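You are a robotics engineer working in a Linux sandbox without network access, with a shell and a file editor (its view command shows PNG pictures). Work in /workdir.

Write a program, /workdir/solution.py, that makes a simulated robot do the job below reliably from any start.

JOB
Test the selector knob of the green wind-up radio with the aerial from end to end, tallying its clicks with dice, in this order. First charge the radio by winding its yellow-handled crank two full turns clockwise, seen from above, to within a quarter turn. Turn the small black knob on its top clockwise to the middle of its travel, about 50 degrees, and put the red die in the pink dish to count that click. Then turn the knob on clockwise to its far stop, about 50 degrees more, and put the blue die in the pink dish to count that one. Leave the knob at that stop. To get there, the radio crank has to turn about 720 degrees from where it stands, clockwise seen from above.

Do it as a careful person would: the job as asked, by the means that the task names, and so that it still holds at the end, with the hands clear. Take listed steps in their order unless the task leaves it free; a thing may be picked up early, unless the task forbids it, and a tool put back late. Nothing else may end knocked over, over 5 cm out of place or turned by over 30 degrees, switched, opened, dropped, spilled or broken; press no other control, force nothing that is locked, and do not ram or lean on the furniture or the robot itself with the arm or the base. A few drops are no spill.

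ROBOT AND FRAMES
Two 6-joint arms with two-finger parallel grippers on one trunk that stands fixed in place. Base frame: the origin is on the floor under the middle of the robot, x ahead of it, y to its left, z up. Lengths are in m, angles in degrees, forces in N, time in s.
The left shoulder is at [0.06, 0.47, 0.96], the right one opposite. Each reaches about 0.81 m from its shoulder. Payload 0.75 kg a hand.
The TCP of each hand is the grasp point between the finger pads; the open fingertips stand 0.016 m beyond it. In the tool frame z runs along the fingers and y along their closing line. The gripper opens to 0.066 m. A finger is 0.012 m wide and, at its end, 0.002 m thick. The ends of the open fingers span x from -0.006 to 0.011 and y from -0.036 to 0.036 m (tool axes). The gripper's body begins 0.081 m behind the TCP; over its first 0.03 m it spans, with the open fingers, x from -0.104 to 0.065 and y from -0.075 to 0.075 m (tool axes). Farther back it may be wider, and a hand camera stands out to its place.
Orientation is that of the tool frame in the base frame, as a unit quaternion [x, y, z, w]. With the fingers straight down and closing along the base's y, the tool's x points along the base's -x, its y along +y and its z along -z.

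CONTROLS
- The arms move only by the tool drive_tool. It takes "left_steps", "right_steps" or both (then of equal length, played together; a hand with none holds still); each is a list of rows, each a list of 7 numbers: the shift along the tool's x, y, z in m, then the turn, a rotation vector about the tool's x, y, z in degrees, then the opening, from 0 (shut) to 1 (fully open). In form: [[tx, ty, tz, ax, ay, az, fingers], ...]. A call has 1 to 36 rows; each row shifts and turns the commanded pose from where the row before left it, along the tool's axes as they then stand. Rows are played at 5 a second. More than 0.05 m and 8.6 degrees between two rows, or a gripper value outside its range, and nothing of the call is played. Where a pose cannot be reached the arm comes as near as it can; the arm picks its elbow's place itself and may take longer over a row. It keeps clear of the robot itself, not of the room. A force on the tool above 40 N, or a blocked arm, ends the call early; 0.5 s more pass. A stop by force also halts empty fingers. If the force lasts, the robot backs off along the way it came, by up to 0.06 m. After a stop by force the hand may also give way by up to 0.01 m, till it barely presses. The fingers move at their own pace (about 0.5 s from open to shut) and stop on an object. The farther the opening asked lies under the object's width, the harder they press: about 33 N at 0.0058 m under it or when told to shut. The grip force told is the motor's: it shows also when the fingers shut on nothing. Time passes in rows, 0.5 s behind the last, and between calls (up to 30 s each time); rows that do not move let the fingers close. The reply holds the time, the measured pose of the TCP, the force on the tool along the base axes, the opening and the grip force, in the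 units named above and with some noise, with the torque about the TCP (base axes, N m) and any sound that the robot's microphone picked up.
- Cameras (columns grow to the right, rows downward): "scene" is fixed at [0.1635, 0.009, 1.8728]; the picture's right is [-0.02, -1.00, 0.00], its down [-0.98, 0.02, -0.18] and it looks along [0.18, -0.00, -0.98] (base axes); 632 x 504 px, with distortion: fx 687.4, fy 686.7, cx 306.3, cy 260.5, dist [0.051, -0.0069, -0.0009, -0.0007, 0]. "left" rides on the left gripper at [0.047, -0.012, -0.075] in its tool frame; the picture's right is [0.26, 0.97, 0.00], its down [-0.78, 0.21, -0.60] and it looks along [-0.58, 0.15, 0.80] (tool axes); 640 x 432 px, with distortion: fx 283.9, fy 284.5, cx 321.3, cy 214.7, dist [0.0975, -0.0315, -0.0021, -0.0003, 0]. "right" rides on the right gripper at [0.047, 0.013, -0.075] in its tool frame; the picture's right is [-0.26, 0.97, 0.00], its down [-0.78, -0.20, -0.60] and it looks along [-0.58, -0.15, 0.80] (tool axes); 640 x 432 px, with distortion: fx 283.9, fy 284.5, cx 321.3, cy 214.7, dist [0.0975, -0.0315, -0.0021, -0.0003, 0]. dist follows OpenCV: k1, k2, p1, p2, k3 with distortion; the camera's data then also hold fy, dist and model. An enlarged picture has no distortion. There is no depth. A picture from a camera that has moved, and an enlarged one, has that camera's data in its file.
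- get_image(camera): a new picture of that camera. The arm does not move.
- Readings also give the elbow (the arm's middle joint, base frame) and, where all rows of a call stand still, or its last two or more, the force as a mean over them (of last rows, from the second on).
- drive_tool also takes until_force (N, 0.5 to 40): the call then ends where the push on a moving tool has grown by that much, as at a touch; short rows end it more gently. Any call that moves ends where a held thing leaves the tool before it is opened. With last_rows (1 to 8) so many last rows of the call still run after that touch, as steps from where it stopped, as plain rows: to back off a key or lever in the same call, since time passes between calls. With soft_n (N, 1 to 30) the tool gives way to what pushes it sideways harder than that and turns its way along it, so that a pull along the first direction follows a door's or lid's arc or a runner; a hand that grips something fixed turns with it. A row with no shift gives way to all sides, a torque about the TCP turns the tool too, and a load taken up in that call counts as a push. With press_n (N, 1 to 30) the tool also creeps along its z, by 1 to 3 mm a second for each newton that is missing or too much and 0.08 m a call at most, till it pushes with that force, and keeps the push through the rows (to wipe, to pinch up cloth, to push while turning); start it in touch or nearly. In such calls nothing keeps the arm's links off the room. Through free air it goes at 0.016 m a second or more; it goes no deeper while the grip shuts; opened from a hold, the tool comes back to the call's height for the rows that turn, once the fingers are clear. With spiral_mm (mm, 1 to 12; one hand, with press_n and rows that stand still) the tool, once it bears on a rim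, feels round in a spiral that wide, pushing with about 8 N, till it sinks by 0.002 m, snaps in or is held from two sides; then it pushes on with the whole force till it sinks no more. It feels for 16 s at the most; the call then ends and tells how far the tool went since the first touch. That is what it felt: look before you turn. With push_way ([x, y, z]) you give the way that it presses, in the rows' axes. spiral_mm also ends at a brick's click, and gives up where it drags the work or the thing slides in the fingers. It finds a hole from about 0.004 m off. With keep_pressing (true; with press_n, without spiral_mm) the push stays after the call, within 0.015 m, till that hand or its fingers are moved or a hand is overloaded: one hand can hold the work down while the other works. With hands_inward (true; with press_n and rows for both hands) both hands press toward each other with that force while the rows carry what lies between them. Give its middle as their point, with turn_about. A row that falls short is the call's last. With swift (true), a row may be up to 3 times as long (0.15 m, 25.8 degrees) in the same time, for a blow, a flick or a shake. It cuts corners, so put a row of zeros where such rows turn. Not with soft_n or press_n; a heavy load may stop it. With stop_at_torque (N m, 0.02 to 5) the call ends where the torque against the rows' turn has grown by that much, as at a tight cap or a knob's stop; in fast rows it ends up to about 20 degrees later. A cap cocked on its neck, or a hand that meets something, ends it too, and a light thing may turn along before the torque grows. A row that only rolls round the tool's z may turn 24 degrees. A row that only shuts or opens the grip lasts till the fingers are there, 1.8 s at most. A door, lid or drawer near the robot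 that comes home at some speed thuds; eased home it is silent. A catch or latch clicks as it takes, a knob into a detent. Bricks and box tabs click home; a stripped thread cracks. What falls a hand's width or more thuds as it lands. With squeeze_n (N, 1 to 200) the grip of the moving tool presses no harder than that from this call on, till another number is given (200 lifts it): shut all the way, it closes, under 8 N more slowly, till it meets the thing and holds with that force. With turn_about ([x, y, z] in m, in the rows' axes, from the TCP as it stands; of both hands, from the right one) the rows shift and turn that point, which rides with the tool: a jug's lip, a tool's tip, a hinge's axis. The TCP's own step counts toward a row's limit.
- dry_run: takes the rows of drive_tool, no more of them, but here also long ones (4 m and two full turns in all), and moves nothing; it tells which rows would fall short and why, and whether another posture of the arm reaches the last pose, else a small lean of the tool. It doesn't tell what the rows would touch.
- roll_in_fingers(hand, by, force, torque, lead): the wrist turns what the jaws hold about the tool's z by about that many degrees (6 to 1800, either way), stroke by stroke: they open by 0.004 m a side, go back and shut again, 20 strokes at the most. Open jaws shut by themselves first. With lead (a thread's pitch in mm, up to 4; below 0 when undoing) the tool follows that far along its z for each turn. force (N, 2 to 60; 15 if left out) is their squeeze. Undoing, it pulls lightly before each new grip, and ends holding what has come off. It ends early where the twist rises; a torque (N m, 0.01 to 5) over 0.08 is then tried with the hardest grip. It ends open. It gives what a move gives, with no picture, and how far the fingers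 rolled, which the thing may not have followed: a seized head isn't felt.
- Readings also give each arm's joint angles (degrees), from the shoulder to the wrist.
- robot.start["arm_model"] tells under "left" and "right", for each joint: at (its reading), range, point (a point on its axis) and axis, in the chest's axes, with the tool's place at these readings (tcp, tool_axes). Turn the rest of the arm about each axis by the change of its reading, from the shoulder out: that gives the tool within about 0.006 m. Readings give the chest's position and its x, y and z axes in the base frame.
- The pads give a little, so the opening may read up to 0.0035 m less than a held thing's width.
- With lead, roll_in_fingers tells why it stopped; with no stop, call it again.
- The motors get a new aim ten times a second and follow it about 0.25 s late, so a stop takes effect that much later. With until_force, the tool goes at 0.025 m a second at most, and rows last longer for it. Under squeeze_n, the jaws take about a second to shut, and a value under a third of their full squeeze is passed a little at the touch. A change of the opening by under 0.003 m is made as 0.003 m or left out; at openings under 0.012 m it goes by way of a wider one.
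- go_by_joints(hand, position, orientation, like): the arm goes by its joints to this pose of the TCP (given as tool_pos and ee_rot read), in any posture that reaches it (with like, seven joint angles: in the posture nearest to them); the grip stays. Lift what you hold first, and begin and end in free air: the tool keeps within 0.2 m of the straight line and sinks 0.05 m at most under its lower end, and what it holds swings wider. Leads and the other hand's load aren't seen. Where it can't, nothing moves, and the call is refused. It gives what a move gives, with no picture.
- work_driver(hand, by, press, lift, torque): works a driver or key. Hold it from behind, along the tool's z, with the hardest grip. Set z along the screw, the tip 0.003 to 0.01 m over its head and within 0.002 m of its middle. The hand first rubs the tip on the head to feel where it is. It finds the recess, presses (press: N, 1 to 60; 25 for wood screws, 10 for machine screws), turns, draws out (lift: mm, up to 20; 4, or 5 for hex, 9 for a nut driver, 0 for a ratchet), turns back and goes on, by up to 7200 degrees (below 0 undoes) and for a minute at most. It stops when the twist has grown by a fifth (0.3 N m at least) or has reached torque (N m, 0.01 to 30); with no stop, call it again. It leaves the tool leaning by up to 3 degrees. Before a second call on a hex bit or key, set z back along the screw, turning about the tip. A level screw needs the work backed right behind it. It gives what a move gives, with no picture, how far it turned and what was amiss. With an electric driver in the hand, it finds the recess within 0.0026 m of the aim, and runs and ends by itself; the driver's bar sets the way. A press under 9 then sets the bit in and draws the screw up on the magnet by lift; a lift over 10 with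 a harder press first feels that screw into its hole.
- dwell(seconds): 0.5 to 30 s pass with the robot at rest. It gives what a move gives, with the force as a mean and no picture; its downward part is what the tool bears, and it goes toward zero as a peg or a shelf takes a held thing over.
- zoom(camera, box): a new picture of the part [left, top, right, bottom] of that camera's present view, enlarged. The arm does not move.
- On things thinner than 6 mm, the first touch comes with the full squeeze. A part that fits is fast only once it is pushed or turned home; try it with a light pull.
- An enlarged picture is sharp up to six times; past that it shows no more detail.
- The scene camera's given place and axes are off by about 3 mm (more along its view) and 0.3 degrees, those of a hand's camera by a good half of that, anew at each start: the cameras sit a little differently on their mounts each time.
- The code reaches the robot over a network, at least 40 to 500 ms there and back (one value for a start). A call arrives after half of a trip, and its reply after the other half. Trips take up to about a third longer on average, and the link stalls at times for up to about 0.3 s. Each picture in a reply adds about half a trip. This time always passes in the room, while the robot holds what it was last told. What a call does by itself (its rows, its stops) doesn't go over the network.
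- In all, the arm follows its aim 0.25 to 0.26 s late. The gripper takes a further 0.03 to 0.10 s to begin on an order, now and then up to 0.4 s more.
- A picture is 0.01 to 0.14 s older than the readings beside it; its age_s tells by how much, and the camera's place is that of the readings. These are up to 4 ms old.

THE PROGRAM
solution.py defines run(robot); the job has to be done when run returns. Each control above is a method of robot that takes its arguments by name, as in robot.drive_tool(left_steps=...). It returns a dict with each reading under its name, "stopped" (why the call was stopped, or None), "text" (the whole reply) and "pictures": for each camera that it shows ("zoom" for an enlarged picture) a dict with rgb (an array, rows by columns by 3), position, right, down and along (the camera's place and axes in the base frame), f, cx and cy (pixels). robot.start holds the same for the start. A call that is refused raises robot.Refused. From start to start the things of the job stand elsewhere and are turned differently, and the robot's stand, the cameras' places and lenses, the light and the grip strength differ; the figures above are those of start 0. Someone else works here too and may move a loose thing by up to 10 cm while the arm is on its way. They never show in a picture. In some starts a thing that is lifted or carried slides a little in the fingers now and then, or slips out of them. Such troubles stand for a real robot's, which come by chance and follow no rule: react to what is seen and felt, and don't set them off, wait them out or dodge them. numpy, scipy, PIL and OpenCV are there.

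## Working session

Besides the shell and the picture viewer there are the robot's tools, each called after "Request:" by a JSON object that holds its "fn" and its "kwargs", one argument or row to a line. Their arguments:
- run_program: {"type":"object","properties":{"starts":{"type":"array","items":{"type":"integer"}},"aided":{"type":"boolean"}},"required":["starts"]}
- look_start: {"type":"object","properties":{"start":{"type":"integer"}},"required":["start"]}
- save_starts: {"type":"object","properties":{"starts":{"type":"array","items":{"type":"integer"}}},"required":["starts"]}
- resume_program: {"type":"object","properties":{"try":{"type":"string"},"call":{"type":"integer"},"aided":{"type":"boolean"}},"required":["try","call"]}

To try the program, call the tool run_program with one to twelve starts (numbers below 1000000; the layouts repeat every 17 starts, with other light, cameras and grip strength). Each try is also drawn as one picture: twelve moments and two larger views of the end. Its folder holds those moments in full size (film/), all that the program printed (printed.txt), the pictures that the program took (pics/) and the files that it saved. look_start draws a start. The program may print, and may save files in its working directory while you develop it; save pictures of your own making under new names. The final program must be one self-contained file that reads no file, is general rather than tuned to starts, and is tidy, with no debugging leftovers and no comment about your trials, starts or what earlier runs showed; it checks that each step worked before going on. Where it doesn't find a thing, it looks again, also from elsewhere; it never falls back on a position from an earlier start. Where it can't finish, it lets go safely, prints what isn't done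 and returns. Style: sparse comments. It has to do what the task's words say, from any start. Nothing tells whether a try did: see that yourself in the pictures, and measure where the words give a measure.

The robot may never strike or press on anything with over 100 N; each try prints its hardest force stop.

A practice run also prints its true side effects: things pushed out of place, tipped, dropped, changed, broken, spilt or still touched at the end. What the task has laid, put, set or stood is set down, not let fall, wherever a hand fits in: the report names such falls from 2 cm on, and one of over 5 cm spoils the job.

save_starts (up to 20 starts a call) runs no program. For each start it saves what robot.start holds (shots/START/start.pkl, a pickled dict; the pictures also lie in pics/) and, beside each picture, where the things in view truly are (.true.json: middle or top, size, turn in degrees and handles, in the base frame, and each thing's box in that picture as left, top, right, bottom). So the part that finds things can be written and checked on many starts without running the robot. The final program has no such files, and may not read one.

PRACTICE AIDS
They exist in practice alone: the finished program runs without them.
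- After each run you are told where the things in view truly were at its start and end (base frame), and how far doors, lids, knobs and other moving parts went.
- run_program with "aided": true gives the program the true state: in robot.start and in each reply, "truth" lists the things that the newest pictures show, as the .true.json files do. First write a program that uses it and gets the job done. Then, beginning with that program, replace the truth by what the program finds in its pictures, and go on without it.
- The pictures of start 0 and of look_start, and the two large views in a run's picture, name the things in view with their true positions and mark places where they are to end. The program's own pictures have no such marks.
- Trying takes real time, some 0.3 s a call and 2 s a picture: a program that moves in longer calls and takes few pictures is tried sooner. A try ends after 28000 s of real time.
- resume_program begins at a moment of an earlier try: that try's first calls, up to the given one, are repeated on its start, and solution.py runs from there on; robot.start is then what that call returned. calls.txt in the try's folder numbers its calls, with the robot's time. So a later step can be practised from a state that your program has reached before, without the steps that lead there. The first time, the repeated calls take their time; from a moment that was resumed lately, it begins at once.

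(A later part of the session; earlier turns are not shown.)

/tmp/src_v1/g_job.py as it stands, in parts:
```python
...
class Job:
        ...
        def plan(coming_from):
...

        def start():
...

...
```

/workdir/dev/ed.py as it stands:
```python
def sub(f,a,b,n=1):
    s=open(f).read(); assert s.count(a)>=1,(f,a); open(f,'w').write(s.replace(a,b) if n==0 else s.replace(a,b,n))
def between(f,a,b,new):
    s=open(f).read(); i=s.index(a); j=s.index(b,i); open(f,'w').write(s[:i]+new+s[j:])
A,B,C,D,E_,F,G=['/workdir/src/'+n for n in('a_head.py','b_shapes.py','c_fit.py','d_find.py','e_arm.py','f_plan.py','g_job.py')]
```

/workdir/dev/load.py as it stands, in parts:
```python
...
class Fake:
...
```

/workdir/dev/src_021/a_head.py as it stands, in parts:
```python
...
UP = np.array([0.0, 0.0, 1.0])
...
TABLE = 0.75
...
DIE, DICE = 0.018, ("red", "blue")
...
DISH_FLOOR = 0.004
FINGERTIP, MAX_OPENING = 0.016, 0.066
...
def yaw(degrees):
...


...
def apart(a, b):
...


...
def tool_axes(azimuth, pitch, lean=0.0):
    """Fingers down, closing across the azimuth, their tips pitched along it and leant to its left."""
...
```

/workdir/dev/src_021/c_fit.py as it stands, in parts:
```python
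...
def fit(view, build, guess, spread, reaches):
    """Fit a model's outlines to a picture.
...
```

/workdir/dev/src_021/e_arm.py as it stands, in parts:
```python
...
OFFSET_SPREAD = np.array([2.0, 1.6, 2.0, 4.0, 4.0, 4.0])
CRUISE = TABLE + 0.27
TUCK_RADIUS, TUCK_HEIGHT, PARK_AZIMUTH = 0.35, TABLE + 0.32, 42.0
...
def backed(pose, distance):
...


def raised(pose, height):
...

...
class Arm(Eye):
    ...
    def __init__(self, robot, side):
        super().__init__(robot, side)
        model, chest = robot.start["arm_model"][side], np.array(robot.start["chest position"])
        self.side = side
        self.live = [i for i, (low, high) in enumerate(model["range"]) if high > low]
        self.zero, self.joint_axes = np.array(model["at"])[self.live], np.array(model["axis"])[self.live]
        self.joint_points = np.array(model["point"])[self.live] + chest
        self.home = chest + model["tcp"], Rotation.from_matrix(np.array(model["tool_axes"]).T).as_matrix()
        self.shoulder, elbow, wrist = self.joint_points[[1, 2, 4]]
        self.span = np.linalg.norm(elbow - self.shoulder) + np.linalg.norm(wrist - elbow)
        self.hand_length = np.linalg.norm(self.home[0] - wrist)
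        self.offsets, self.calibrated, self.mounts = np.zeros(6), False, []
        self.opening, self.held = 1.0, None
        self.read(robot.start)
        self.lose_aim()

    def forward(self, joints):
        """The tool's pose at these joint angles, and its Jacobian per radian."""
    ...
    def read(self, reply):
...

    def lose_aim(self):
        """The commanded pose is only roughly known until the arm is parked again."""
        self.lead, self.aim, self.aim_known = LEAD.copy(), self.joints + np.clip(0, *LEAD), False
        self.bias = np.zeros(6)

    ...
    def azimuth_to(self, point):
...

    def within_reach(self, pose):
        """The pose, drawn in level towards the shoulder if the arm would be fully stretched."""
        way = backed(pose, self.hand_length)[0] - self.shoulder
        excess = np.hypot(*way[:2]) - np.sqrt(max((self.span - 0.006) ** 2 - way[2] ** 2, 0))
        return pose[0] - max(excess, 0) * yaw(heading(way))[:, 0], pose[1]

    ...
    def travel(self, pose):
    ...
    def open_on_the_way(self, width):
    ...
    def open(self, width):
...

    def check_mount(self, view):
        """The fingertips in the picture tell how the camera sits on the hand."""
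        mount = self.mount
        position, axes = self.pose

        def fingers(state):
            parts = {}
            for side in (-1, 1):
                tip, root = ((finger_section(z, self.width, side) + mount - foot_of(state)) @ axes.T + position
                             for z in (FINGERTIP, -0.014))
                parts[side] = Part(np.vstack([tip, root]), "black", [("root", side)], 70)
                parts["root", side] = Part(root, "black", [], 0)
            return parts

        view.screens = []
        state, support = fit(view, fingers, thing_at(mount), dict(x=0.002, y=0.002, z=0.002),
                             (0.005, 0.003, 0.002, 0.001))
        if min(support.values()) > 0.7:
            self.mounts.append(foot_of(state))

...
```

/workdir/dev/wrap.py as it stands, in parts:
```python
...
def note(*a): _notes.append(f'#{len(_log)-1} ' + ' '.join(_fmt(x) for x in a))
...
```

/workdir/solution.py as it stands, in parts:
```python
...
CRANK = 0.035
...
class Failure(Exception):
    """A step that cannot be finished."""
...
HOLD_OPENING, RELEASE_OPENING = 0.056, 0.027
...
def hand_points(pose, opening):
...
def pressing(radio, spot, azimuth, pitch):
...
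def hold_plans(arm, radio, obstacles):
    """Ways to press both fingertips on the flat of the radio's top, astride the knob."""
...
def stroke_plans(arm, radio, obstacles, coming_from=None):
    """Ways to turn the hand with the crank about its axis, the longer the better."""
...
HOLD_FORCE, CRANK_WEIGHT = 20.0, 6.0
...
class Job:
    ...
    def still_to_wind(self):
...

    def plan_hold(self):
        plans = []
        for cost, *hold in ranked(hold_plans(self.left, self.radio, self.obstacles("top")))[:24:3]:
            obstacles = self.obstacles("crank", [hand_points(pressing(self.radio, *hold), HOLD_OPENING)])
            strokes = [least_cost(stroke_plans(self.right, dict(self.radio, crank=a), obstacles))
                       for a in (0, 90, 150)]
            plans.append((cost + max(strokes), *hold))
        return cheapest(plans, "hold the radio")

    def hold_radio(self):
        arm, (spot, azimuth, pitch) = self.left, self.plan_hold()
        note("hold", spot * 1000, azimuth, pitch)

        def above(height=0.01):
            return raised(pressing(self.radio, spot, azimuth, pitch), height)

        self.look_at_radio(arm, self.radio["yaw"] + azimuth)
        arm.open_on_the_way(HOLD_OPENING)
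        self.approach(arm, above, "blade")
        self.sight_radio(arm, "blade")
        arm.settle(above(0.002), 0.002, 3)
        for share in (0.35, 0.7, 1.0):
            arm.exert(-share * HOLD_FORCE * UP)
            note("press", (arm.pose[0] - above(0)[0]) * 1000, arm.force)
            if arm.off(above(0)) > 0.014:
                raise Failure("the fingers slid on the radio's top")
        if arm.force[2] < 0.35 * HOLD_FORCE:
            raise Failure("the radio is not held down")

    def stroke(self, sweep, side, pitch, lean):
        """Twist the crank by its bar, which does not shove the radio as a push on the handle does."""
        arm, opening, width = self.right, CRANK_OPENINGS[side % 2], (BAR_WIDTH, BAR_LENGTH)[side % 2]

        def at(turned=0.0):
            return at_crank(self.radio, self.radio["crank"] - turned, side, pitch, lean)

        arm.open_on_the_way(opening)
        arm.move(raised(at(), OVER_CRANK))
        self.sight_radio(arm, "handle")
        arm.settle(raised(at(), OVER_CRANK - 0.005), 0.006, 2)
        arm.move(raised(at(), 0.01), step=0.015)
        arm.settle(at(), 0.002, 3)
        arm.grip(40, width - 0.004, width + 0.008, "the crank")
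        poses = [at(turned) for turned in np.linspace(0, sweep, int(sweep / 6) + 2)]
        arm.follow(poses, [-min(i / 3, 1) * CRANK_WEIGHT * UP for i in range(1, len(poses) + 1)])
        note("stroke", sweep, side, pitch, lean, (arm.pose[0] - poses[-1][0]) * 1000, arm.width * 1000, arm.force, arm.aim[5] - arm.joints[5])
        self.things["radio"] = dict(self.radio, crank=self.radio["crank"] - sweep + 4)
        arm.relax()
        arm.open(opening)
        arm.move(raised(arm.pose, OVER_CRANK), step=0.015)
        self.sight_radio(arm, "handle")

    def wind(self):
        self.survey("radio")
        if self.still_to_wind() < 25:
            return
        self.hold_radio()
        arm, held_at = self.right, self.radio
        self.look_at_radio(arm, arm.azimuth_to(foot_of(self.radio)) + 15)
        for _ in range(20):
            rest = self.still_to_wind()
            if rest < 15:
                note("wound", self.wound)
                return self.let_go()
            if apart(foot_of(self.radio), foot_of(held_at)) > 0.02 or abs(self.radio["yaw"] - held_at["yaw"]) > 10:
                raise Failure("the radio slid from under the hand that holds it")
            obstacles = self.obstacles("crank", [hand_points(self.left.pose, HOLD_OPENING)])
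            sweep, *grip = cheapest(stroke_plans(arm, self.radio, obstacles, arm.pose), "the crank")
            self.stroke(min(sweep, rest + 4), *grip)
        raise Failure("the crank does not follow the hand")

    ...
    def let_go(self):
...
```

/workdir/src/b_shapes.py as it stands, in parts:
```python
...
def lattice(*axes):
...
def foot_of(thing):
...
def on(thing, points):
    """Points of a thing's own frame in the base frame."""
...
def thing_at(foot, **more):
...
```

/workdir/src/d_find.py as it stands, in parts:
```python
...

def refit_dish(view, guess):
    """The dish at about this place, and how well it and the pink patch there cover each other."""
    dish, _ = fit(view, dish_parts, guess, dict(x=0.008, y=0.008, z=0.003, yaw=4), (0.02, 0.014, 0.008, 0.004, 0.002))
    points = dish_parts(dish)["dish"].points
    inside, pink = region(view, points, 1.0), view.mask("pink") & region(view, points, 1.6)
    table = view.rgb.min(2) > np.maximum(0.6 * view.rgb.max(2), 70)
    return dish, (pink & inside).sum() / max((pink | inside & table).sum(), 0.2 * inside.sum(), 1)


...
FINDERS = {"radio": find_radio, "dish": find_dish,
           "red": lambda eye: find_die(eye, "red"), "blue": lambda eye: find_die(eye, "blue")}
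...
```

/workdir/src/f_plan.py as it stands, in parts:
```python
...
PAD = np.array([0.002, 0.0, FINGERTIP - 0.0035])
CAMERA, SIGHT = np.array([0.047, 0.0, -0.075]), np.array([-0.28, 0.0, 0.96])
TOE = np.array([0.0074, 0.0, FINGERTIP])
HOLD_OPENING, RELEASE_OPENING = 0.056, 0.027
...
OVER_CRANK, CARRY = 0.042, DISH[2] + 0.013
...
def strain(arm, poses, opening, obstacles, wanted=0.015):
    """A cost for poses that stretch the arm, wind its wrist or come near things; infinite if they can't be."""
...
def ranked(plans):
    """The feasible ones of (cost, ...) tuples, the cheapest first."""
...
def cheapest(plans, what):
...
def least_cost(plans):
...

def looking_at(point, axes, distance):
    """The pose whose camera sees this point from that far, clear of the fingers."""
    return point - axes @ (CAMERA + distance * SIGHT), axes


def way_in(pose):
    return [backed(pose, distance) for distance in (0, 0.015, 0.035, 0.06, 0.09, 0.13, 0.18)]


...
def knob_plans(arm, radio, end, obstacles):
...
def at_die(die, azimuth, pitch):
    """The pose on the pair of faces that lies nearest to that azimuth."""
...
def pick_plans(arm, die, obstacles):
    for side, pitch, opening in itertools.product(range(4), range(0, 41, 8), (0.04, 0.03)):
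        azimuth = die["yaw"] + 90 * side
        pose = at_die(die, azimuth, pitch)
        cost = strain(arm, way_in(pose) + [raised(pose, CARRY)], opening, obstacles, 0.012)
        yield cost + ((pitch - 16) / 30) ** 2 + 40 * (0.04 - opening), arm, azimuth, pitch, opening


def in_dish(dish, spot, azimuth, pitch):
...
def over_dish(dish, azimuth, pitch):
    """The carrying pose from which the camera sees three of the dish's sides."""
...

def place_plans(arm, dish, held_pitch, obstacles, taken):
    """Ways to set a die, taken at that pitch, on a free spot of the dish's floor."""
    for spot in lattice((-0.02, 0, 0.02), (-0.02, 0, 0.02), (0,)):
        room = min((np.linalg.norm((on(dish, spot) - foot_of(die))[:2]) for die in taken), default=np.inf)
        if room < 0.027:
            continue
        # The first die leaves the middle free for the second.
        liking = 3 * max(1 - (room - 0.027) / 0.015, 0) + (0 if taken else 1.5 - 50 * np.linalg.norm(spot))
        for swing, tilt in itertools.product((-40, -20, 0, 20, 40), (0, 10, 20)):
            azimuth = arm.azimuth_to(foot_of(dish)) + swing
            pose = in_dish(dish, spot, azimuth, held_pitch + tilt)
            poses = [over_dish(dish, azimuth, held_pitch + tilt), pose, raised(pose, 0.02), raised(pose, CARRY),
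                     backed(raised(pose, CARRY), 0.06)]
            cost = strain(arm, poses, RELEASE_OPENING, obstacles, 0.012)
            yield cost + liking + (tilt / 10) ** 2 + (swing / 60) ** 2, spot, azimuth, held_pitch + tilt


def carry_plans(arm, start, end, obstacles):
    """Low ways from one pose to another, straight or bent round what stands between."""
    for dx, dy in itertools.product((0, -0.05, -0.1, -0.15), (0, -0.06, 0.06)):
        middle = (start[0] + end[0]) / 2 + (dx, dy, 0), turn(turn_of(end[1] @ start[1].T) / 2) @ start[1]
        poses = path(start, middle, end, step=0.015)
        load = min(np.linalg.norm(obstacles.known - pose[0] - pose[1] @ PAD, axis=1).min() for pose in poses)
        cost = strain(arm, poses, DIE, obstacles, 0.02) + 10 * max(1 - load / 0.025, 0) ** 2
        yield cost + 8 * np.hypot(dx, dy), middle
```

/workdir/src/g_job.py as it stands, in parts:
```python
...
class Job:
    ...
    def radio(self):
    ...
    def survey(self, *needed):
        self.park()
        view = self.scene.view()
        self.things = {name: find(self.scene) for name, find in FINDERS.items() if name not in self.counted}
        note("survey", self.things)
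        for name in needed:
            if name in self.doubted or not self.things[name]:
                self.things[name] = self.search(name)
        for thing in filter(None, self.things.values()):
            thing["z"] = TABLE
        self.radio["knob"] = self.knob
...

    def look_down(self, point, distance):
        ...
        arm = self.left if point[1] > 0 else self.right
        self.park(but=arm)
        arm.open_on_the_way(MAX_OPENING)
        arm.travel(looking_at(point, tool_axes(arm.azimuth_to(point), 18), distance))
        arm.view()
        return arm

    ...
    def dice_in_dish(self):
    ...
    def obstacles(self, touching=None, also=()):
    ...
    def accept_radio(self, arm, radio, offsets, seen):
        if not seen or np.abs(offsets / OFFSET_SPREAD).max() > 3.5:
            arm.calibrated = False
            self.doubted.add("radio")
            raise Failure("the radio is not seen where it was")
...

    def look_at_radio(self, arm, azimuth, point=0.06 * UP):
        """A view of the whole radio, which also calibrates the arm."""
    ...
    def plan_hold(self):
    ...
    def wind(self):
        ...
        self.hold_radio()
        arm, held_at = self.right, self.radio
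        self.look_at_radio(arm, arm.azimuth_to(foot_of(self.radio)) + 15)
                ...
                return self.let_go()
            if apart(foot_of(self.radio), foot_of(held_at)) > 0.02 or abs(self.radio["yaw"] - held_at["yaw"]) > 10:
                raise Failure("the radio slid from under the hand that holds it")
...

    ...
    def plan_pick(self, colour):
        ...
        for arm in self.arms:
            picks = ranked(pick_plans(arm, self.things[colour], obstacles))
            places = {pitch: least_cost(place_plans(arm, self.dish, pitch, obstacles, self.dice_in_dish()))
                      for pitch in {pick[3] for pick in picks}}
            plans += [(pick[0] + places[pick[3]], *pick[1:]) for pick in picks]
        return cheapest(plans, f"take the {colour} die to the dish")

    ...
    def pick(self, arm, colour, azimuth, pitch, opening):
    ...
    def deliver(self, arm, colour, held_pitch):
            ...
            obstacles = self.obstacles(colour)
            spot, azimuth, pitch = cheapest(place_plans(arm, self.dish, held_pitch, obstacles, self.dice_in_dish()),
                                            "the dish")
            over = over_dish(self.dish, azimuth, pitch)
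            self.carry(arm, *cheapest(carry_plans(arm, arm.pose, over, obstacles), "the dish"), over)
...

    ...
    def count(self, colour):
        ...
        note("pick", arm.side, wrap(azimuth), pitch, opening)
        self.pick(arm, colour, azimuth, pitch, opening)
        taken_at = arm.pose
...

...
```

```bash
cd /workdir && export OMP_NUM_THREADS=1 OPENBLAS_NUM_THREADS=1 && cat > /tmp/e.py <<'E'
exec(open('/workdir/dev/ed.py').read())
between(D,'def refit_dish','    points = dish_parts','''def refit_dish(view, dish):
    """The dish at about this place, and how well it and the pink patch there cover each other."""
    for _ in range(2):
        dish, _ = fit(view, dish_parts, dish, dict(x=0.008, y=0.008, z=0.003, yaw=4),
                      (0.02, 0.014, 0.008, 0.004, 0.002))
''')
sub(E_,'''        self.offsets, self.calibrated, self.mounts = np.zeros(6), False, []
        self.opening, self.held = 1.0, None
        self.read(robot.start)
''','''        self.opening, self.held, self.mounts = 1.0, None, []
        self.forget_offsets()
        self.read(robot.start)
''')
sub(E_,'''    def lose_aim(self):''','''    def forget_offsets(self):
        self.offsets, self.calibrated = np.zeros(6), False

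    def lose_aim(self):''')
sub(E_,'def within_reach(self, pose):','def within_reach(self, pose, spare=0.006):')
sub(E_,'(self.span - 0.006) ** 2','(self.span - spare) ** 2')
sub(E_,'''    def check_mount(''','''    def look_at(self, point, azimuth, pitch, distance):
        """View a point from that far, clear of the fingers."""
        axes = tool_axes(azimuth, pitch)
        self.open_on_the_way(MAX_OPENING)
        self.travel(self.within_reach((point - axes @ (CAMERA + distance * SIGHT), axes), 0.035))
        return self.view()

    def check_mount(''')
sub(F,'''CAMERA, SIGHT = np.array([0.047, 0.0, -0.075]), np.array([-0.28, 0.0, 0.96])
''','')
sub(E_,'CRUISE = TABLE','''CAMERA, SIGHT = np.array([0.047, 0.0, -0.075]), np.array([-0.28, 0.0, 0.96])
CRUISE = TABLE''')
between(F,'def looking_at','def way_in','')
between(F,'def place_plans','def carry_plans','''def place_plans(arm, dish, obstacles, taken):
    """Ways to set a die on a free spot of the dish's floor; the first one leaves room for the second."""
    plans, steps = [], np.linspace(-0.022, 0.022, 5)
    for spot in lattice(steps, steps, (0,)):
        room = min((apart(on(dish, spot), foot_of(die)) for die in taken), default=np.inf)
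        for swing, pitch in itertools.product(range(-40, 41, 20), range(0, 41, 8)) if room > 0.026 else ():
            azimuth = arm.azimuth_to(foot_of(dish)) + swing
            pose = in_dish(dish, spot, azimuth, pitch)
            poses = [over_dish(dish, azimuth, pitch), pose, raised(pose, 0.02), raised(pose, CARRY),
                     backed(raised(pose, CARRY), 0.06)]
            cost = strain(arm, poses, RELEASE_OPENING, obstacles, 0.012) + (swing / 60) ** 2
            plans.append((cost + 3 * max(1 - (room - 0.026) / 0.015, 0), spot, azimuth, pitch))
    plans = ranked(plans)
    if taken:
        return plans
    return [(cost + next((other[0] for other in plans if apart(other[1], spot) > 0.038), 20), spot, *rest)
            for cost, spot, *rest in plans]


def held_at(plans, held_pitch):
    """Those plans for a die that was taken at that pitch, and so lands tilted at any other."""
    return [(cost + ((pitch - held_pitch) / 10) ** 2, spot, azimuth, pitch)
            for cost, spot, azimuth, pitch in plans if abs(pitch - held_pitch) < 25]


''')
sub(G,'''        self.things = {name: find(self.scene) for name, find in FINDERS.items() if name not in self.counted}
''','''        before = self.things
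        self.things = {name: find(self.scene) for name, find in FINDERS.items() if name not in self.counted}
        for name, thing in self.things.items():
            if thing and before.get(name) and apart(foot_of(thing), foot_of(before[name])) > 0.018:
                self.doubted.discard(name)
                # The arms' offsets were measured on the radio, perhaps after it had been moved.
                for arm in self.arms if name == "radio" else ():
                    arm.forget_offsets()
''')
sub(G,'''        arm.open_on_the_way(MAX_OPENING)
        arm.travel(looking_at(point, tool_axes(arm.azimuth_to(point), 18), distance))
        arm.view()
''','''        arm.look_at(point, arm.azimuth_to(point), 18, distance)
''')
sub(G,'''        if not seen or np.abs(offsets / OFFSET_SPREAD).max() > 3.5:
            arm.calibrated = False
''','''        correction = np.linalg.norm(arm.forward(arm.joints + offsets)[0] - arm.reading[0])
        if not seen or correction > 0.032 or np.abs(offsets / OFFSET_SPREAD).max() > 3.5:
            arm.calibrated = False
''')
sub(G,'''        arm.open_on_the_way(MAX_OPENING)
        arm.travel(looking_at(on(self.radio, point), tool_axes(azimuth, 33), 0.28))
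        view = arm.view()
''','''        view = arm.look_at(on(self.radio, point), azimuth, 33, 0.28)
''')
sub(G,'''            picks = ranked(pick_plans(arm, self.things[colour], obstacles))
            places = {pitch: least_cost(place_plans(arm, self.dish, pitch, obstacles, self.dice_in_dish()))
                      for pitch in {pick[3] for pick in picks}}
            plans += [(pick[0] + places[pick[3]], *pick[1:]) for pick in picks]
''','''            places = place_plans(arm, self.dish, obstacles, self.dice_in_dish())
            plans += [(cost + least_cost(held_at(places, pitch)), arm, azimuth, pitch, opening)
                      for cost, azimuth, pitch, opening in pick_plans(arm, self.things[colour], obstacles)]
''')
sub(F,'40 * (0.04 - opening), arm, azimuth','40 * (0.04 - opening), azimuth')
sub(G,'''            spot, azimuth, pitch = cheapest(place_plans(arm, self.dish, held_pitch, obstacles, self.dice_in_dish()),
                                            "the dish")
''','''            places = place_plans(arm, self.dish, obstacles, self.dice_in_dish())
            spot, azimuth, pitch = cheapest(held_at(places, held_pitch), "the dish")
''')
sub(G,'''        self.pick(arm, colour, azimuth''','''        if not arm.calibrated:
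            self.look_at_radio(arm, arm.azimuth_to(foot_of(self.radio)))
        self.pick(arm, colour, azimuth''')
sub(G,'arm, held_at = self.right','arm, before = self.right')
sub(G,'foot_of(held_at)) > 0.02 or abs(self.radio["yaw"] - held_at["yaw"])','foot_of(before)) > 0.02 or abs(self.radio["yaw"] - before["yaw"])')
E
python3 /tmp/e.py; cat > dev/t9.py <<'E'
exec(open('dev/load.py').read())
from multiprocessing import Pool
def one(st):
    d=pickle.load(open(f'shots/{st}/start.pkl','rb')); T=json.load(open(f'shots/{st}/pics/000_scene.true.json'))['things']
    g=lambda n:[t for t in T if t['name']==n]
    F=Fake(d['pictures']['scene']); F.start=d; job=Job(F)
    dd=g('number die'); 
    if len(dd)<2 or not g('sweet dish'): return f'{st} hidden'
    p=g('radio crank')[0]['pivot']; ds=g('sweet dish')[0]
    job.things=dict(radio=thing_at((p[0]-.008,p[1]+.027,TABLE),yaw=-4,crank=-90,knob=0),dish=thing_at((*ds['centre'][:2],TABLE),yaw=ds['yaw'],size=1),
      red=thing_at((*dd[0]['centre'][:2],TABLE),yaw=dd[0]['yaw'],colour='red'),blue=thing_at((*dd[1]['centre'][:2],TABLE),yaw=dd[1]['yaw'],colour='blue'))
    out=f'{st%17:2d}'; t0=time.time()
    for c in DICE:
        try:
            arm,az,pitch,op=job.plan_pick(c); obs=job.obstacles(c)
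            pl=ranked(held_at(place_plans(arm,job.dish,obs,job.dice_in_dish()),pitch))[0]
            pc=[p[0] for p in pick_plans(arm,job.things[c],obs) if p[1:]==(az,pitch,op)][0]
            cc=least_cost(carry_plans(arm,raised(at_die(job.things[c],az,pitch),CARRY),over_dish(job.dish,*pl[2:]),obs))
            out+=f' | {c} {arm.side:5s} pick {pc:4.1f} p{pitch:2d} place {pl[0]:4.1f} {(pl[1]*1000)[:2].round()} az {pl[2]:4.0f} p{pl[3]:2d} carry {cc:.1f}'
            job.counted[c]=yaw(job.dish['yaw'])@pl[1]+DISH_FLOOR*UP; del job.things[c]
        except Failure as f: out+=f' | {f}'
    return out+f' {time.time()-t0:.1f}s'
def vis(st):
    T=json.load(open(f'shots/{st}/pics/000_scene.true.json'))['things']; n=[t['name'] for t in T]
    return n.count('number die')==2 and 'sweet dish' in n and 'radio crank' in n
S=[next((s for s in range(l,77,17) if glob.glob(f'shots/{s}') and vis(s)),l) for l in range(17)]
with Pool(2) as p:
    for o in p.imap(one,S): print(o)
E
python3 dev/t9.py
```

```text
 0 | red left  pick  0.1 p16 place  2.1 [11. 11.] az  -14 p16 carry 0.3 | blue left  pick  0.0 p16 place  3.1 [-22. -11.] az    6 p16 carry 0.5 2.3s
 1 | red left  pick  0.3 p 8 place  2.6 [-11. -11.] az  -11 p 8 carry 0.2 | blue left  pick  0.2 p16 place  2.2 [22. 11.] az    9 p16 carry 0.5 2.2s
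 2 | red left  pick  0.2 p16 place  2.4 [11. 11.] az  -55 p16 carry 0.8 | blue left  pick  0.5 p32 place  3.4 [-22. -11.] az  -15 p32 carry 1.4 1.6s
 3 | red left  pick  0.3 p 0 place  1.8 [ 22. -11.] az    5 p 0 carry 0.2 | blue left  pick  0.2 p16 place  0.7 [-22.   0.] az    5 p16 carry 0.5 2.7s
 4 | red left  pick  0.0 p16 place  1.8 [11. 11.] az  -60 p16 carry 0.3 | blue left  pick  0.0 p16 place  2.4 [-22. -11.] az  -40 p16 carry 0.3 2.5s
 5 | red left  pick  0.0 p16 place  2.8 [-11.  11.] az  -22 p16 carry 0.2 | blue left  pick  1.0 p24 place  3.1 [ 11. -22.] az   -2 p24 carry 1.4 2.4s
 6 | red left  pick  0.1 p16 place  5.6 [ 11. -11.] az  -75 p16 carry 2.2 | blue left  pick  0.6 p32 place  3.4 [-11.  22.] az  -35 p32 carry 1.1 1.7s
 7 | red left  pick  0.0 p16 place  2.0 [-11. -11.] az  -27 p16 carry 0.4 | blue left  pick  0.2 p 8 place  3.1 [11. 22.] az  -47 p16 carry 0.3 3.3s
 8 | red left  pick  0.4 p 8 place  2.1 [-11.  11.] az  -17 p 8 carry 0.2 | blue left  pick  0.4 p24 place  3.3 [ 22. -11.] az  -37 p24 carry 0.9 2.1s
 9 | red left  pick  0.0 p16 place  0.7 [ 0. 22.] az  -72 p16 carry 0.3 | blue right pick  0.7 p32 place  1.9 [-11. -22.] az   96 p32 carry 1.5 3.6s
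10 | red left  pick  0.1 p16 place  1.8 [ 0. 22.] az  -84 p16 carry 0.4 | blue left  pick  0.2 p 8 place  1.7 [  0. -22.] az  -84 p 0 carry 0.3 3.1s
11 | red left  pick  0.2 p16 place  2.0 [22.  0.] az  -25 p16 carry 0.3 | blue left  pick  0.3 p 0 place  1.5 [-22.  11.] az  -25 p 0 carry 0.1 3.5s
12 | red left  pick  0.1 p 8 place  2.3 [11. 11.] az   -0 p 8 carry 0.2 | blue left  pick  0.2 p16 place  2.0 [-11. -22.] az  -20 p16 carry 0.8 2.9s
13 | red left  pick  0.1 p 8 place  2.1 [-11. -11.] az  -43 p 8 carry 0.1 | blue left  pick  0.2 p16 place  3.1 [11. 22.] az  -63 p16 carry 0.8 3.0s
14 | red left  pick  0.0 p16 place  2.3 [11. 11.] az  -42 p16 carry 0.3 | blue left  pick  0.1 p24 place  4.6 [-22. -11.] az  -22 p24 carry 0.7 2.1s
15 | red left  pick  0.2 p24 place  3.3 [-11. -11.] az  -39 p24 carry 0.8 | blue left  pick  0.3 p 0 place  3.2 [11. 22.] az    1 p 0 carry 1.1 2.5s
16 | red left  pick  0.4 p 0 place  2.2 [ 22. -11.] az   -1 p 0 carry 0.2 | blue left  pick  0.2 p 8 place  1.4 [-22.   0.] az   -1 p16 carry 0.5 3.3s
```

```bash
cd /workdir && export OMP_NUM_THREADS=1 OPENBLAS_NUM_THREADS=1 && cat > /tmp/e.py <<'E'
exec(open('/workdir/dev/ed.py').read())
sub(F,'np.linspace(-0.022, 0.022, 5)','np.linspace(-0.0255, 0.0255, 7)')
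sub(F,'apart(other[1], spot) > 0.038','apart(other[1], spot) > 0.0335')
sub(F,'3 * max(1 - (room - 0.026) / 0.015, 0)','3 * max(1 - (room - 0.026) / 0.012, 0)')
E
python3 /tmp/e.py; python3 dev/t9.py; cat > dev/t10.py <<'E'
exec(open('dev/load.py').read())
from multiprocessing import Pool
d=pickle.load(open('shots/0/start.pkl','rb')); F=Fake(None); F.start=d
def one(xy):
    job=Job(F); job.things=dict(radio=thing_at((*xy,TABLE),yaw=0,crank=-90,knob=50))
    try: job.plan_hold(); h='H'
    except Failure: h='-'
    obs=job.obstacles('knob')
    k=[min(least_cost(knob_plans(a,dict(job.radio,knob=s),s-55,obs)) for a in job.arms) for s in (50,0)]
    return h+('K' if max(k)<np.inf else '-')
X=np.arange(.40,.66,.05); Y=np.arange(.05,-.26,-.05)
with Pool(2) as p: R=p.map(one,[(x,y) for x in X for y in Y])
print('    ',Y.round(2))
for i,x in enumerate(X): print('%.2f'%x,'    '.join(R[i*len(Y):(i+1)*len(Y)]))
E
python3 dev/t10.py
```

```text
 0 | red left  pick  0.1 p16 place  1.4 [-17.  -0.] az  -14 p16 carry 0.3 | blue left  pick  0.1 p 8 place  2.1 [17. -8.] az  -14 p 8 carry 0.1 4.7s
 1 | red left  pick  0.4 p16 place  1.0 [17. -8.] az  -11 p16 carry 0.5 | blue left  pick  0.4 p 0 place  1.0 [-17.   8.] az  -11 p 0 carry 0.2 5.3s
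 2 | red left  pick  0.2 p16 place  2.7 [8. 8.] az  -55 p16 carry 0.8 | blue left  pick  0.5 p32 place  4.5 [-26.  -0.] az  -35 p32 carry 1.0 3.0s
 3 | red left  pick  0.1 p 8 place  1.3 [-17.  -0.] az    5 p 8 carry 0.2 | blue left  pick  0.2 p 8 place  1.8 [17.  8.] az    5 p 8 carry 0.2 5.0s
 4 | red left  pick  0.0 p16 place  0.7 [-17.  -8.] az  -40 p16 carry 0.4 | blue left  pick  0.3 p 0 place  1.4 [17.  8.] az  -40 p 0 carry 0.0 5.5s
 5 | red left  pick  0.0 p16 place  1.3 [-0.  8.] az  -22 p16 carry 0.2 | blue left  pick  0.4 p32 place  3.1 [-17. -26.] az  -42 p32 carry 1.1 5.1s
 6 | red left  pick  0.1 p16 place  4.5 [-0. -8.] az  -55 p16 carry 0.8 | blue left  pick  0.3 p24 place  5.7 [-8. 26.] az  -55 p24 carry 0.8 3.0s
 7 | red left  pick  0.0 p16 place  0.4 [-0. 17.] az  -27 p16 carry 0.4 | blue left  pick  0.3 p 0 place  1.5 [ -0. -17.] az  -27 p 0 carry 0.1 6.7s
 8 | red left  pick  0.3 p16 place  0.9 [-8. -0.] az  -17 p16 carry 0.5 | blue left  pick  0.3 p16 place  3.1 [26. -0.] az  -17 p16 carry 0.5 3.9s
 9 | red left  pick  0.0 p16 place  0.4 [-0. 17.] az  -72 p16 carry 0.3 | blue right pick  0.7 p32 place  2.7 [ -8. -26.] az   96 p32 carry 1.5 6.8s
10 | red left  pick  0.1 p16 place  1.4 [-0. 17.] az  -84 p16 carry 0.4 | blue left  pick  0.2 p 8 place  1.6 [  8. -17.] az  -84 p 8 carry 0.4 6.1s
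11 | red left  pick  0.2 p16 place  0.5 [17. -0.] az  -25 p16 carry 0.3 | blue left  pick  0.3 p 0 place  1.3 [-17.   8.] az  -25 p 0 carry 0.1 5.8s
12 | red left  pick  0.0 p16 place  1.0 [ -8. -17.] az  -20 p16 carry 0.4 | blue left  pick  0.3 p 8 place  1.6 [ 8. 17.] az  -20 p 0 carry 0.4 5.6s
13 | red left  pick  0.1 p 8 place  1.3 [-0. -8.] az  -43 p 8 carry 0.1 | blue left  pick  0.1 p24 place  3.1 [-8. 26.] az  -43 p24 carry 0.8 5.2s
14 | red left  pick  0.0 p16 place  1.8 [ 8. -0.] az  -42 p16 carry 0.3 | blue left  pick  0.1 p24 place  4.1 [-26.   8.] az  -42 p24 carry 0.6 3.6s
15 | red left  pick  0.2 p 8 place  2.1 [ 8. 17.] az    1 p 8 carry 0.2 | blue left  pick  0.2 p24 place  1.1 [ -8. -17.] az  -19 p24 carry 0.6 4.9s
16 | red left  pick  0.2 p 8 place  1.3 [-17.  -0.] az   -1 p 8 carry 0.3 | blue left  pick  0.3 p 0 place  1.6 [17. -8.] az   -1 p 0 carry 0.2 5.3smultiprocessing.pool.RemoteTraceback: 
"""
Traceback (most recent call last):
  File "/workdir/dev/t10.py", line 6, in one
    try: job.plan_hold(); h='H'
         ~~~~~~~~~~~~~^^
  File "<string>", line 1184, in plan_hold
  File "<string>", line 1134, in obstacles
  File "<string>", line 1130, in dice_in_dish
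  File "<string>", line 1074, in dish
KeyError: 'dish'
"""

The above exception was the direct cause of the following exception:

Traceback (most recent call last):
  File "/workdir/dev/t10.py", line 12, in <module>
    with Pool(2) as p: R=p.map(one,[(x,y) for x in X for y in Y])
                         ~~~~~^^^^^^^^^^^^^^^^^^^^^^^^^^^^^^^^^^^
KeyError: 'dish'
```

```bash
cd /workdir && export OMP_NUM_THREADS=1 OPENBLAS_NUM_THREADS=1 && sed -i 's/apart(other\[1\], spot) > 0.0335/apart(other[1], spot) > 0.037/' src/f_plan.py; python3 dev/t9.py | cut -c1-170; sed -i "s/crank=-90,knob=50))/crank=-90,knob=50),dish=None)/" dev/t10.py; python3 dev/t10.py
```

```text
 0 | red left  pick  0.1 p16 place  1.6 [-17.   8.] az  -14 p16 carry 0.3 | blue left  pick  0.1 p 8 place  1.4 [17. -8.] az  -14 p 8 carry 0.1 4.7s
 1 | red left  pick  0.4 p16 place  1.1 [17. -8.] az  -11 p16 carry 0.5 | blue left  pick  0.4 p 0 place  1.0 [-17.   8.] az  -11 p 0 carry 0.2 4.8s
 2 | red left  pick  0.2 p16 place  2.7 [8. 8.] az  -55 p16 carry 0.8 | blue left  pick  0.5 p32 place  4.5 [-26.  -0.] az  -35 p32 carry 1.0 2.9s
 3 | red left  pick  0.1 p 8 place  1.5 [-17.   8.] az    5 p 8 carry 0.2 | blue left  pick  0.4 p 0 place  0.9 [17. -8.] az    5 p 0 carry 0.2 4.8s
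 4 | red left  pick  0.0 p16 place  1.2 [-17.  -8.] az  -40 p16 carry 0.4 | blue left  pick  0.3 p 0 place  1.4 [17.  8.] az  -40 p 0 carry 0.0 4.9s
 5 | red left  pick  0.1 p 8 place  2.3 [ 8. 17.] az  -22 p 8 carry 0.3 | blue left  pick  1.0 p24 place  1.1 [ -8. -17.] az  -42 p24 carry 1.1 4.4s
 6 | red left  pick  0.1 p16 place  5.7 [ 8. -8.] az  -75 p16 carry 2.2 | blue left  pick  0.6 p32 place  5.0 [-8. 26.] az  -35 p32 carry 1.1 2.7s
 7 | red left  pick  0.0 p16 place  0.7 [-8. 17.] az  -27 p16 carry 0.4 | blue left  pick  0.3 p 0 place  0.9 [  8. -17.] az  -27 p 0 carry 0.1 6.6s
 8 | red left  pick  0.4 p24 place  0.9 [17. -8.] az  -37 p24 carry 1.0 | blue left  pick  0.3 p 8 place  0.7 [-17.   8.] az  -17 p 8 carry 0.2 4.0s
 9 | red left  pick  0.1 p 8 place  0.7 [-8. 17.] az  -72 p 8 carry 0.1 | blue right pick  0.7 p32 place  3.0 [ -8. -26.] az   96 p32 carry 1.5 6.6s
10 | red left  pick  0.1 p 8 place  1.5 [  8. -17.] az  -84 p 8 carry 0.2 | blue left  pick  0.0 p16 place  0.8 [-8. 17.] az  -64 p16 carry 0.5 6.0s
11 | red left  pick  0.2 p16 place  0.8 [17. -8.] az  -25 p16 carry 0.3 | blue left  pick  0.3 p 0 place  1.0 [-17.   8.] az  -25 p 0 carry 0.1 5.7s
12 | red left  pick  0.0 p16 place  1.3 [ -8. -17.] az  -20 p16 carry 0.4 | blue left  pick  0.3 p 8 place  1.6 [ 8. 17.] az  -20 p 0 carry 0.4 5.2s
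13 | red left  pick  0.1 p 8 place  1.7 [  8. -17.] az  -43 p 8 carry 0.1 | blue left  pick  0.1 p24 place  1.0 [-8. 17.] az  -23 p24 carry 0.7 5.2s
14 | red left  pick  0.0 p16 place  2.6 [8. 8.] az  -42 p16 carry 0.3 | blue left  pick  0.1 p24 place  4.7 [-26.  -8.] az  -22 p24 carry 0.7 3.4s
15 | red left  pick  0.2 p 8 place  2.5 [ 8. 17.] az    1 p 8 carry 0.2 | blue left  pick  0.2 p24 place  1.1 [ -8. -17.] az  -19 p24 carry 0.6 4.6s
16 | red left  pick  0.2 p 8 place  1.5 [-17.   8.] az   -1 p 8 carry 0.3 | blue left  pick  0.3 p 0 place  0.8 [17. -8.] az   -1 p 0 carry 0.2 5.3s
     [ 0.05  0.   -0.05 -0.1  -0.15 -0.2  -0.25]
0.40 HK    HK    HK    HK    HK    HK    HK
0.45 HK    HK    HK    HK    HK    HK    HK
0.50 -K    HK    HK    HK    HK    HK    -K
0.55 -K    -K    HK    HK    HK    -K    -K
0.60 -K    -K    --    HK    -K    -K    -K
0.65 --    --    --    --    --    -K    -K
```

```bash
cd /workdir && export OMP_NUM_THREADS=1 OPENBLAS_NUM_THREADS=1 && cat > /tmp/e.py <<'E'
exec(open('/workdir/dev/ed.py').read())
between(G,'    def plan_hold','        note("hold"','''    def winding_cost(self, arm, obstacles):
        return max(least_cost(stroke_plans(arm, dict(self.radio, crank=a), obstacles)) for a in (0, 90, 150))

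    def plan_hold(self):
        """Ways for the left hand to hold the radio that leave the right one room to wind, the best first."""
        plans = []
        for cost, *hold in ranked(hold_plans(self.left, self.radio, self.obstacles("top")))[:24:3]:
            obstacles = self.obstacles("crank", [hand_points(pressing(self.radio, *hold), HOLD_OPENING)])
            plans.append((cost + self.winding_cost(self.right, obstacles), *hold))
        return [plan[1:] for plan in ranked(plans)]

    def hold_radio(self, spot, azimuth, pitch):
        arm = self.left
''')
sub(G,'def stroke(self, sweep, side','def stroke(self, arm, weight, sweep, side')
sub(G,'arm, opening, width = self.right, CRANK','opening, width = CRANK')
sub(G,'* CRANK_WEIGHT * UP for','* weight * UP for')
between(G,'        self.hold_radio()','        raise Failure("the crank does not follow','''        holds = self.plan_hold()
        if holds:
            self.hold_radio(*holds[0])
            arm, weight, holder = self.right, CRANK_WEIGHT, [hand_points(self.left.pose, HOLD_OPENING)]
        else:
            # Only one hand reaches the radio, so it holds it down through the crank.
            arm, = cheapest(((self.winding_cost(a, self.obstacles("crank")), a) for a in self.arms), "the crank")
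            weight, holder = HOLD_FORCE, []
        before = self.radio
        self.look_at_radio(arm, arm.azimuth_to(foot_of(self.radio)) + 15)
        for _ in range(20):
            rest = self.still_to_wind()
            if rest < 15:
                note("wound", self.wound)
                return self.let_go()
            slid = apart(foot_of(self.radio), foot_of(before)) > 0.02 or abs(self.radio["yaw"] - before["yaw"]) > 10
            if holder and slid:
                raise Failure("the radio slid from under the hand that holds it")
            plans = stroke_plans(arm, self.radio, self.obstacles("crank", holder), arm.pose)
            sweep, *grip = cheapest(plans, "the crank")
            self.stroke(arm, weight, min(sweep, rest + 4), *grip)
''')
E
python3 /tmp/e.py; cat > dev/wrap3.py <<'E'

Job.plan_hold = lambda self: []
def _stop(self, n): raise SystemError('end of test')
Job.turn_knob = _stop
E
cat src/*.py dev/wrap.py dev/wrap3.py > solution.py; python3 -c "import solution"
```

```text
(no output)
```

Request:
{"fn": "run_program", "kwargs": {
  "starts": [19,20,29],
  "aided": true
}}

```text
start 19: the program ran to its end; ended at 266 s after 125 calls; force stops 0; side effects: crank radio was pushed out of place; picture: runs/023_start19/film.png
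truly, at the start (base frame, m): radio crank middle [0.55, -0.155, 0.843], turned to 0.0 degrees (shut 0.0, open 360.0); wind-up radio mode dial middle [0.538, -0.048, 0.829], turned to 0.0 degrees (shut 0.0, open 100.0); number die middle [0.426, 0.041, 0.759], turned -17.0 degrees; sweet dish middle [0.576, 0.103, 0.765], turned 131.0 degrees; number die middle [0.315, 0.103, 0.759], turned -88.0 degrees
truly, at the end (base frame, m): radio crank middle [0.498, -0.155, 0.843], turned to 721.3 degrees (shut 0.0, open 360.0); wind-up radio mode dial middle [0.546, -0.058, 0.829], turned to 0.0 degrees (shut 0.0, open 100.0); number die middle [0.426, 0.041, 0.759], turned -17.0 degrees; sweet dish middle [0.576, 0.103, 0.765], turned 131.0 degrees; number die middle [0.315, 0.103, 0.759], turned -88.0 degrees; coin dish middle [0.35, 0.8, 0.757], turned 0.0 degrees; colored pencil middle [0.59, 0.714, 0.833], turned 0.0 degrees; colored pencil middle [0.615, 0.671, 0.833], turned 0.0 degrees; colored pencil middle [0.64, 0.715, 0.833], turned 0.0 degrees; pencil cup middle [0.615, 0.7, 0.79], turned 0.0 degrees; battery tester test button middle [0.577, 0.56, 0.778], slid to -0.0 (shut 0.0, open 0.003)
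truly, parts that move: radio crank turns from 0 (shut) to 360 (open) degrees: 0 at the start, 0 to 721.3 on the way, 721.3 at the end; wind-up radio mode dial turns from 0 (shut) to 100 (open) degrees: 0 at the start, 0 to 0 on the way, 0 at the end; battery tester test button slides from 0 (shut) to 3 (open) mm: -0 at the start, -0 to -0 on the way, -0 at the end; tag printer clear button slides from 0 (shut) to 3 (open) mm: -0 at the start, -0 to -0 on the way, -0 at the end; tag printer m button slides from 0 (shut) to 3 (open) mm: -0 at the start, -0 to -0 on the way, -0 at the end; badge press lever turns from 0 (shut) to 60 (open) degrees: -0 at the start, -0 to -0 on the way, -0 at the end; card shuffler run button slides from 0 (shut) to 3 (open) mm: -0 at the start, -0 to -0 on the way, -0 at the end; counting coin bank zero button slides from 0 (shut) to 3 (open) mm: -0 at the start, -0 to -0 on the way, -0 at the end
CRASH SystemError('end of test')

start 20: the program ran to its end; ended at 338 s after 180 calls; force stops 0; side effects: crank radio was pushed out of place; picture: runs/023_start20/film.png
truly, at the start (base frame, m): radio crank middle [0.5, -0.105, 0.843], turned to 0.0 degrees (shut 0.0, open 360.0); wind-up radio mode dial middle [0.488, 0.002, 0.829], turned to 0.0 degrees (shut 0.0, open 100.0); number die middle [0.283, 0.188, 0.759], turned -139.0 degrees; sweet dish middle [0.491, 0.173, 0.765], turned -172.0 degrees; number die middle [0.366, 0.085, 0.759], turned -19.0 degrees; tag printer print button middle [0.524, 0.302, 0.788], slid to -0.0 (shut 0.0, open 0.003); tag printer u button middle [0.552, 0.288, 0.788], slid to -0.0 (shut 0.0, open 0.003); plastic drawer tag middle [0.47, 0.34, 0.753], turned -90.0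 degrees; wind-up radio middle [0.5, -0.05, 0.85], turned -90.0 degrees; counting coin bank zero button middle [0.645, 0.133, 0.851], slid to -0.0 (shut 0.0, open 0.003); tag printer t button middle [0.552, 0.317, 0.788], slid to -0.0 (shut 0.0, open 0.003); tag printer k button middle [0.578, 0.288, 0.788], slid to -0.0 (shut 0.0, open 0.003); tag printer s button middle [0.552, 0.346, 0.788], slid to -0.0 (shut 0.0, open 0.003); tag printer g button middle [0.578, 0.317, 0.788], slid to -0.0 (shut 0.0, open 0.003); tag printer r button middle [0.552, 0.375, 0.788], slid to -0.0 (shut 0.0, open 0.003); tag printer e button middle [0.578, 0.346, 0.788], slid to -0.0 (shut 0.0, open 0.003)
truly, at the end (base frame, m): radio crank middle [0.445, -0.106, 0.843], turned to 723.0 degrees (shut 0.0, open 360.0); wind-up radio mode dial middle [0.537, -0.051, 0.829], turned to 0.0 degrees (shut 0.0, open 100.0); number die middle [0.283, 0.188, 0.759], turned -139.0 degrees; sweet dish middle [0.491, 0.173, 0.765], turned -172.0 degrees; number die middle [0.366, 0.085, 0.759], turned -19.0 degrees; colored pencil middle [0.565, 0.721, 0.833], turned 0.0 degrees; colored pencil middle [0.59, 0.765, 0.833], turned 0.0 degrees; battery tester test button middle [0.527, 0.61, 0.778], slid to -0.0 (shut 0.0, open 0.003); pencil cup middle [0.565, 0.75, 0.79], turned 0.0 degrees; block battery middle [0.485, 0.515, 0.758], turned -90.0 degrees; battery tester middle [0.565, 0.61, 0.767], turned -90.0 degrees; block battery middle [0.535, 0.515, 0.758], turned -90.0 degrees
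truly, parts that move: radio crank turns from 0 (shut) to 360 (open) degrees: 0 at the start, -1 to 723 on the way, 723 at the end; wind-up radio mode dial turns from 0 (shut) to 100 (open) degrees: 0 at the start, 0 to 0 on the way, 0 at the end; tag printer print button slides from 0 (shut) to 3 (open) mm: -0 at the start, -0 to -0 on the way, -0 at the end; tag printer u button slides from 0 (shut) to 3 (open) mm: -0 at the start, -0 to -0 on the way, -0 at the end; counting coin bank zero button slides from 0 (shut) to 3 (open) mm: -0 at the start, -0 to -0 on the way, -0 at the end; tag printer t button slides from 0 (shut) to 3 (open) mm: -0 at the start, -0 to -0 on the way, -0 at the end; tag printer k button slides from 0 (shut) to 3 (open) mm: -0 at the start, -0 to -0 on the way, -0 at the end; tag printer s button slides from 0 (shut) to 3 (open) mm: -0 at the start, -0 to -0 on the way, -0 at the end
CRASH SystemError('end of test')

start 29: the program ran to its end; ended at 207 s after 101 calls; force stops 0; side effects: none; picture: runs/023_start29/film.png
truly, at the start (base frame, m): radio crank middle [0.5, -0.155, 0.843], turned to 0.0 degrees (shut 0.0, open 360.0); wind-up radio mode dial middle [0.488, -0.048, 0.829], turned to 0.0 degrees (shut 0.0, open 100.0); number die middle [0.359, 0.178, 0.759], turned -130.0 degrees; sweet dish middle [0.451, 0.14, 0.765], turned 82.0 degrees; number die middle [0.407, 0.046, 0.759], turned 179.0 degrees; wind-up radio middle [0.5, -0.1, 0.85], turned -90.0 degrees; tag printer print button middle [0.524, 0.252, 0.788], slid to -0.0 (shut 0.0, open 0.003); badge blank middle [0.485, -0.32, 0.753], turned 22.0 degrees; tag printer u button middle [0.552, 0.238, 0.788], slid to -0.0 (shut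 0.0, open 0.003); plastic drawer tag middle [0.47, 0.29, 0.753], turned -90.0 degrees; tag printer t button middle [0.552, 0.267, 0.788], slid to -0.0 (shut 0.0, open 0.003); tag printer k button middle [0.578, 0.238, 0.788], slid to -0.0 (shut 0.0, open 0.003); counting coin bank zero button middle [0.645, 0.083, 0.851], slid to -0.0 (shut 0.0, open 0.003); tag printer s button middle [0.552, 0.296, 0.788], slid to -0.0 (shut 0.0, open 0.003); tag printer g button middle [0.578, 0.267, 0.788], slid to -0.0 (shut 0.0, open 0.003); badge blank middle [0.485, -0.38, 0.753], turned -34.0 degrees
truly, at the end (base frame, m): radio crank middle [0.466, -0.18, 0.843], turned to 713.4 degrees (shut 0.0, open 360.0); wind-up radio mode dial middle [0.475, -0.073, 0.829], turned to 0.0 degrees (shut 0.0, open 100.0); number die middle [0.359, 0.178, 0.759], turned -130.0 degrees; sweet dish middle [0.451, 0.14, 0.765], turned 82.0 degrees; number die middle [0.407, 0.046, 0.759], turned 179.0 degrees; colored pencil middle [0.565, 0.671, 0.833], turned 0.0 degrees; colored pencil middle [0.59, 0.715, 0.833], turned 0.0 degrees; battery tester middle [0.565, 0.56, 0.767], turned -90.0 degrees; block battery middle [0.535, 0.465, 0.758], turned -90.0 degrees; thinner pad middle [0.635, 0.788, 0.758], turned -90.0 degrees
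truly, parts that move: radio crank turns from 0 (shut) to 360 (open) degrees: 0 at the start, 0 to 713.4 on the way, 713.4 at the end; wind-up radio mode dial turns from 0 (shut) to 100 (open) degrees: 0 at the start, 0 to 0 on the way, 0 at the end; tag printer print button slides from 0 (shut) to 3 (open) mm: -0 at the start, -0 to -0 on the way, -0 at the end; tag printer u button slides from 0 (shut) to 3 (open) mm: -0 at the start, -0 to -0 on the way, -0 at the end; tag printer t button slides from 0 (shut) to 3 (open) mm: -0 at the start, -0 to -0 on the way, -0 at the end; tag printer k button slides from 0 (shut) to 3 (open) mm: -0 at the start, -0 to -0 on the way, -0 at the end; counting coin bank zero button slides from 0 (shut) to 3 (open) mm: -0 at the start, -0 to -0 on the way, -0 at the end; tag printer s button slides from 0 (shut) to 3 (open) mm: -0 at the start, -0 to -0 on the way, -0 at the end
CRASH SystemError('end of test')
```

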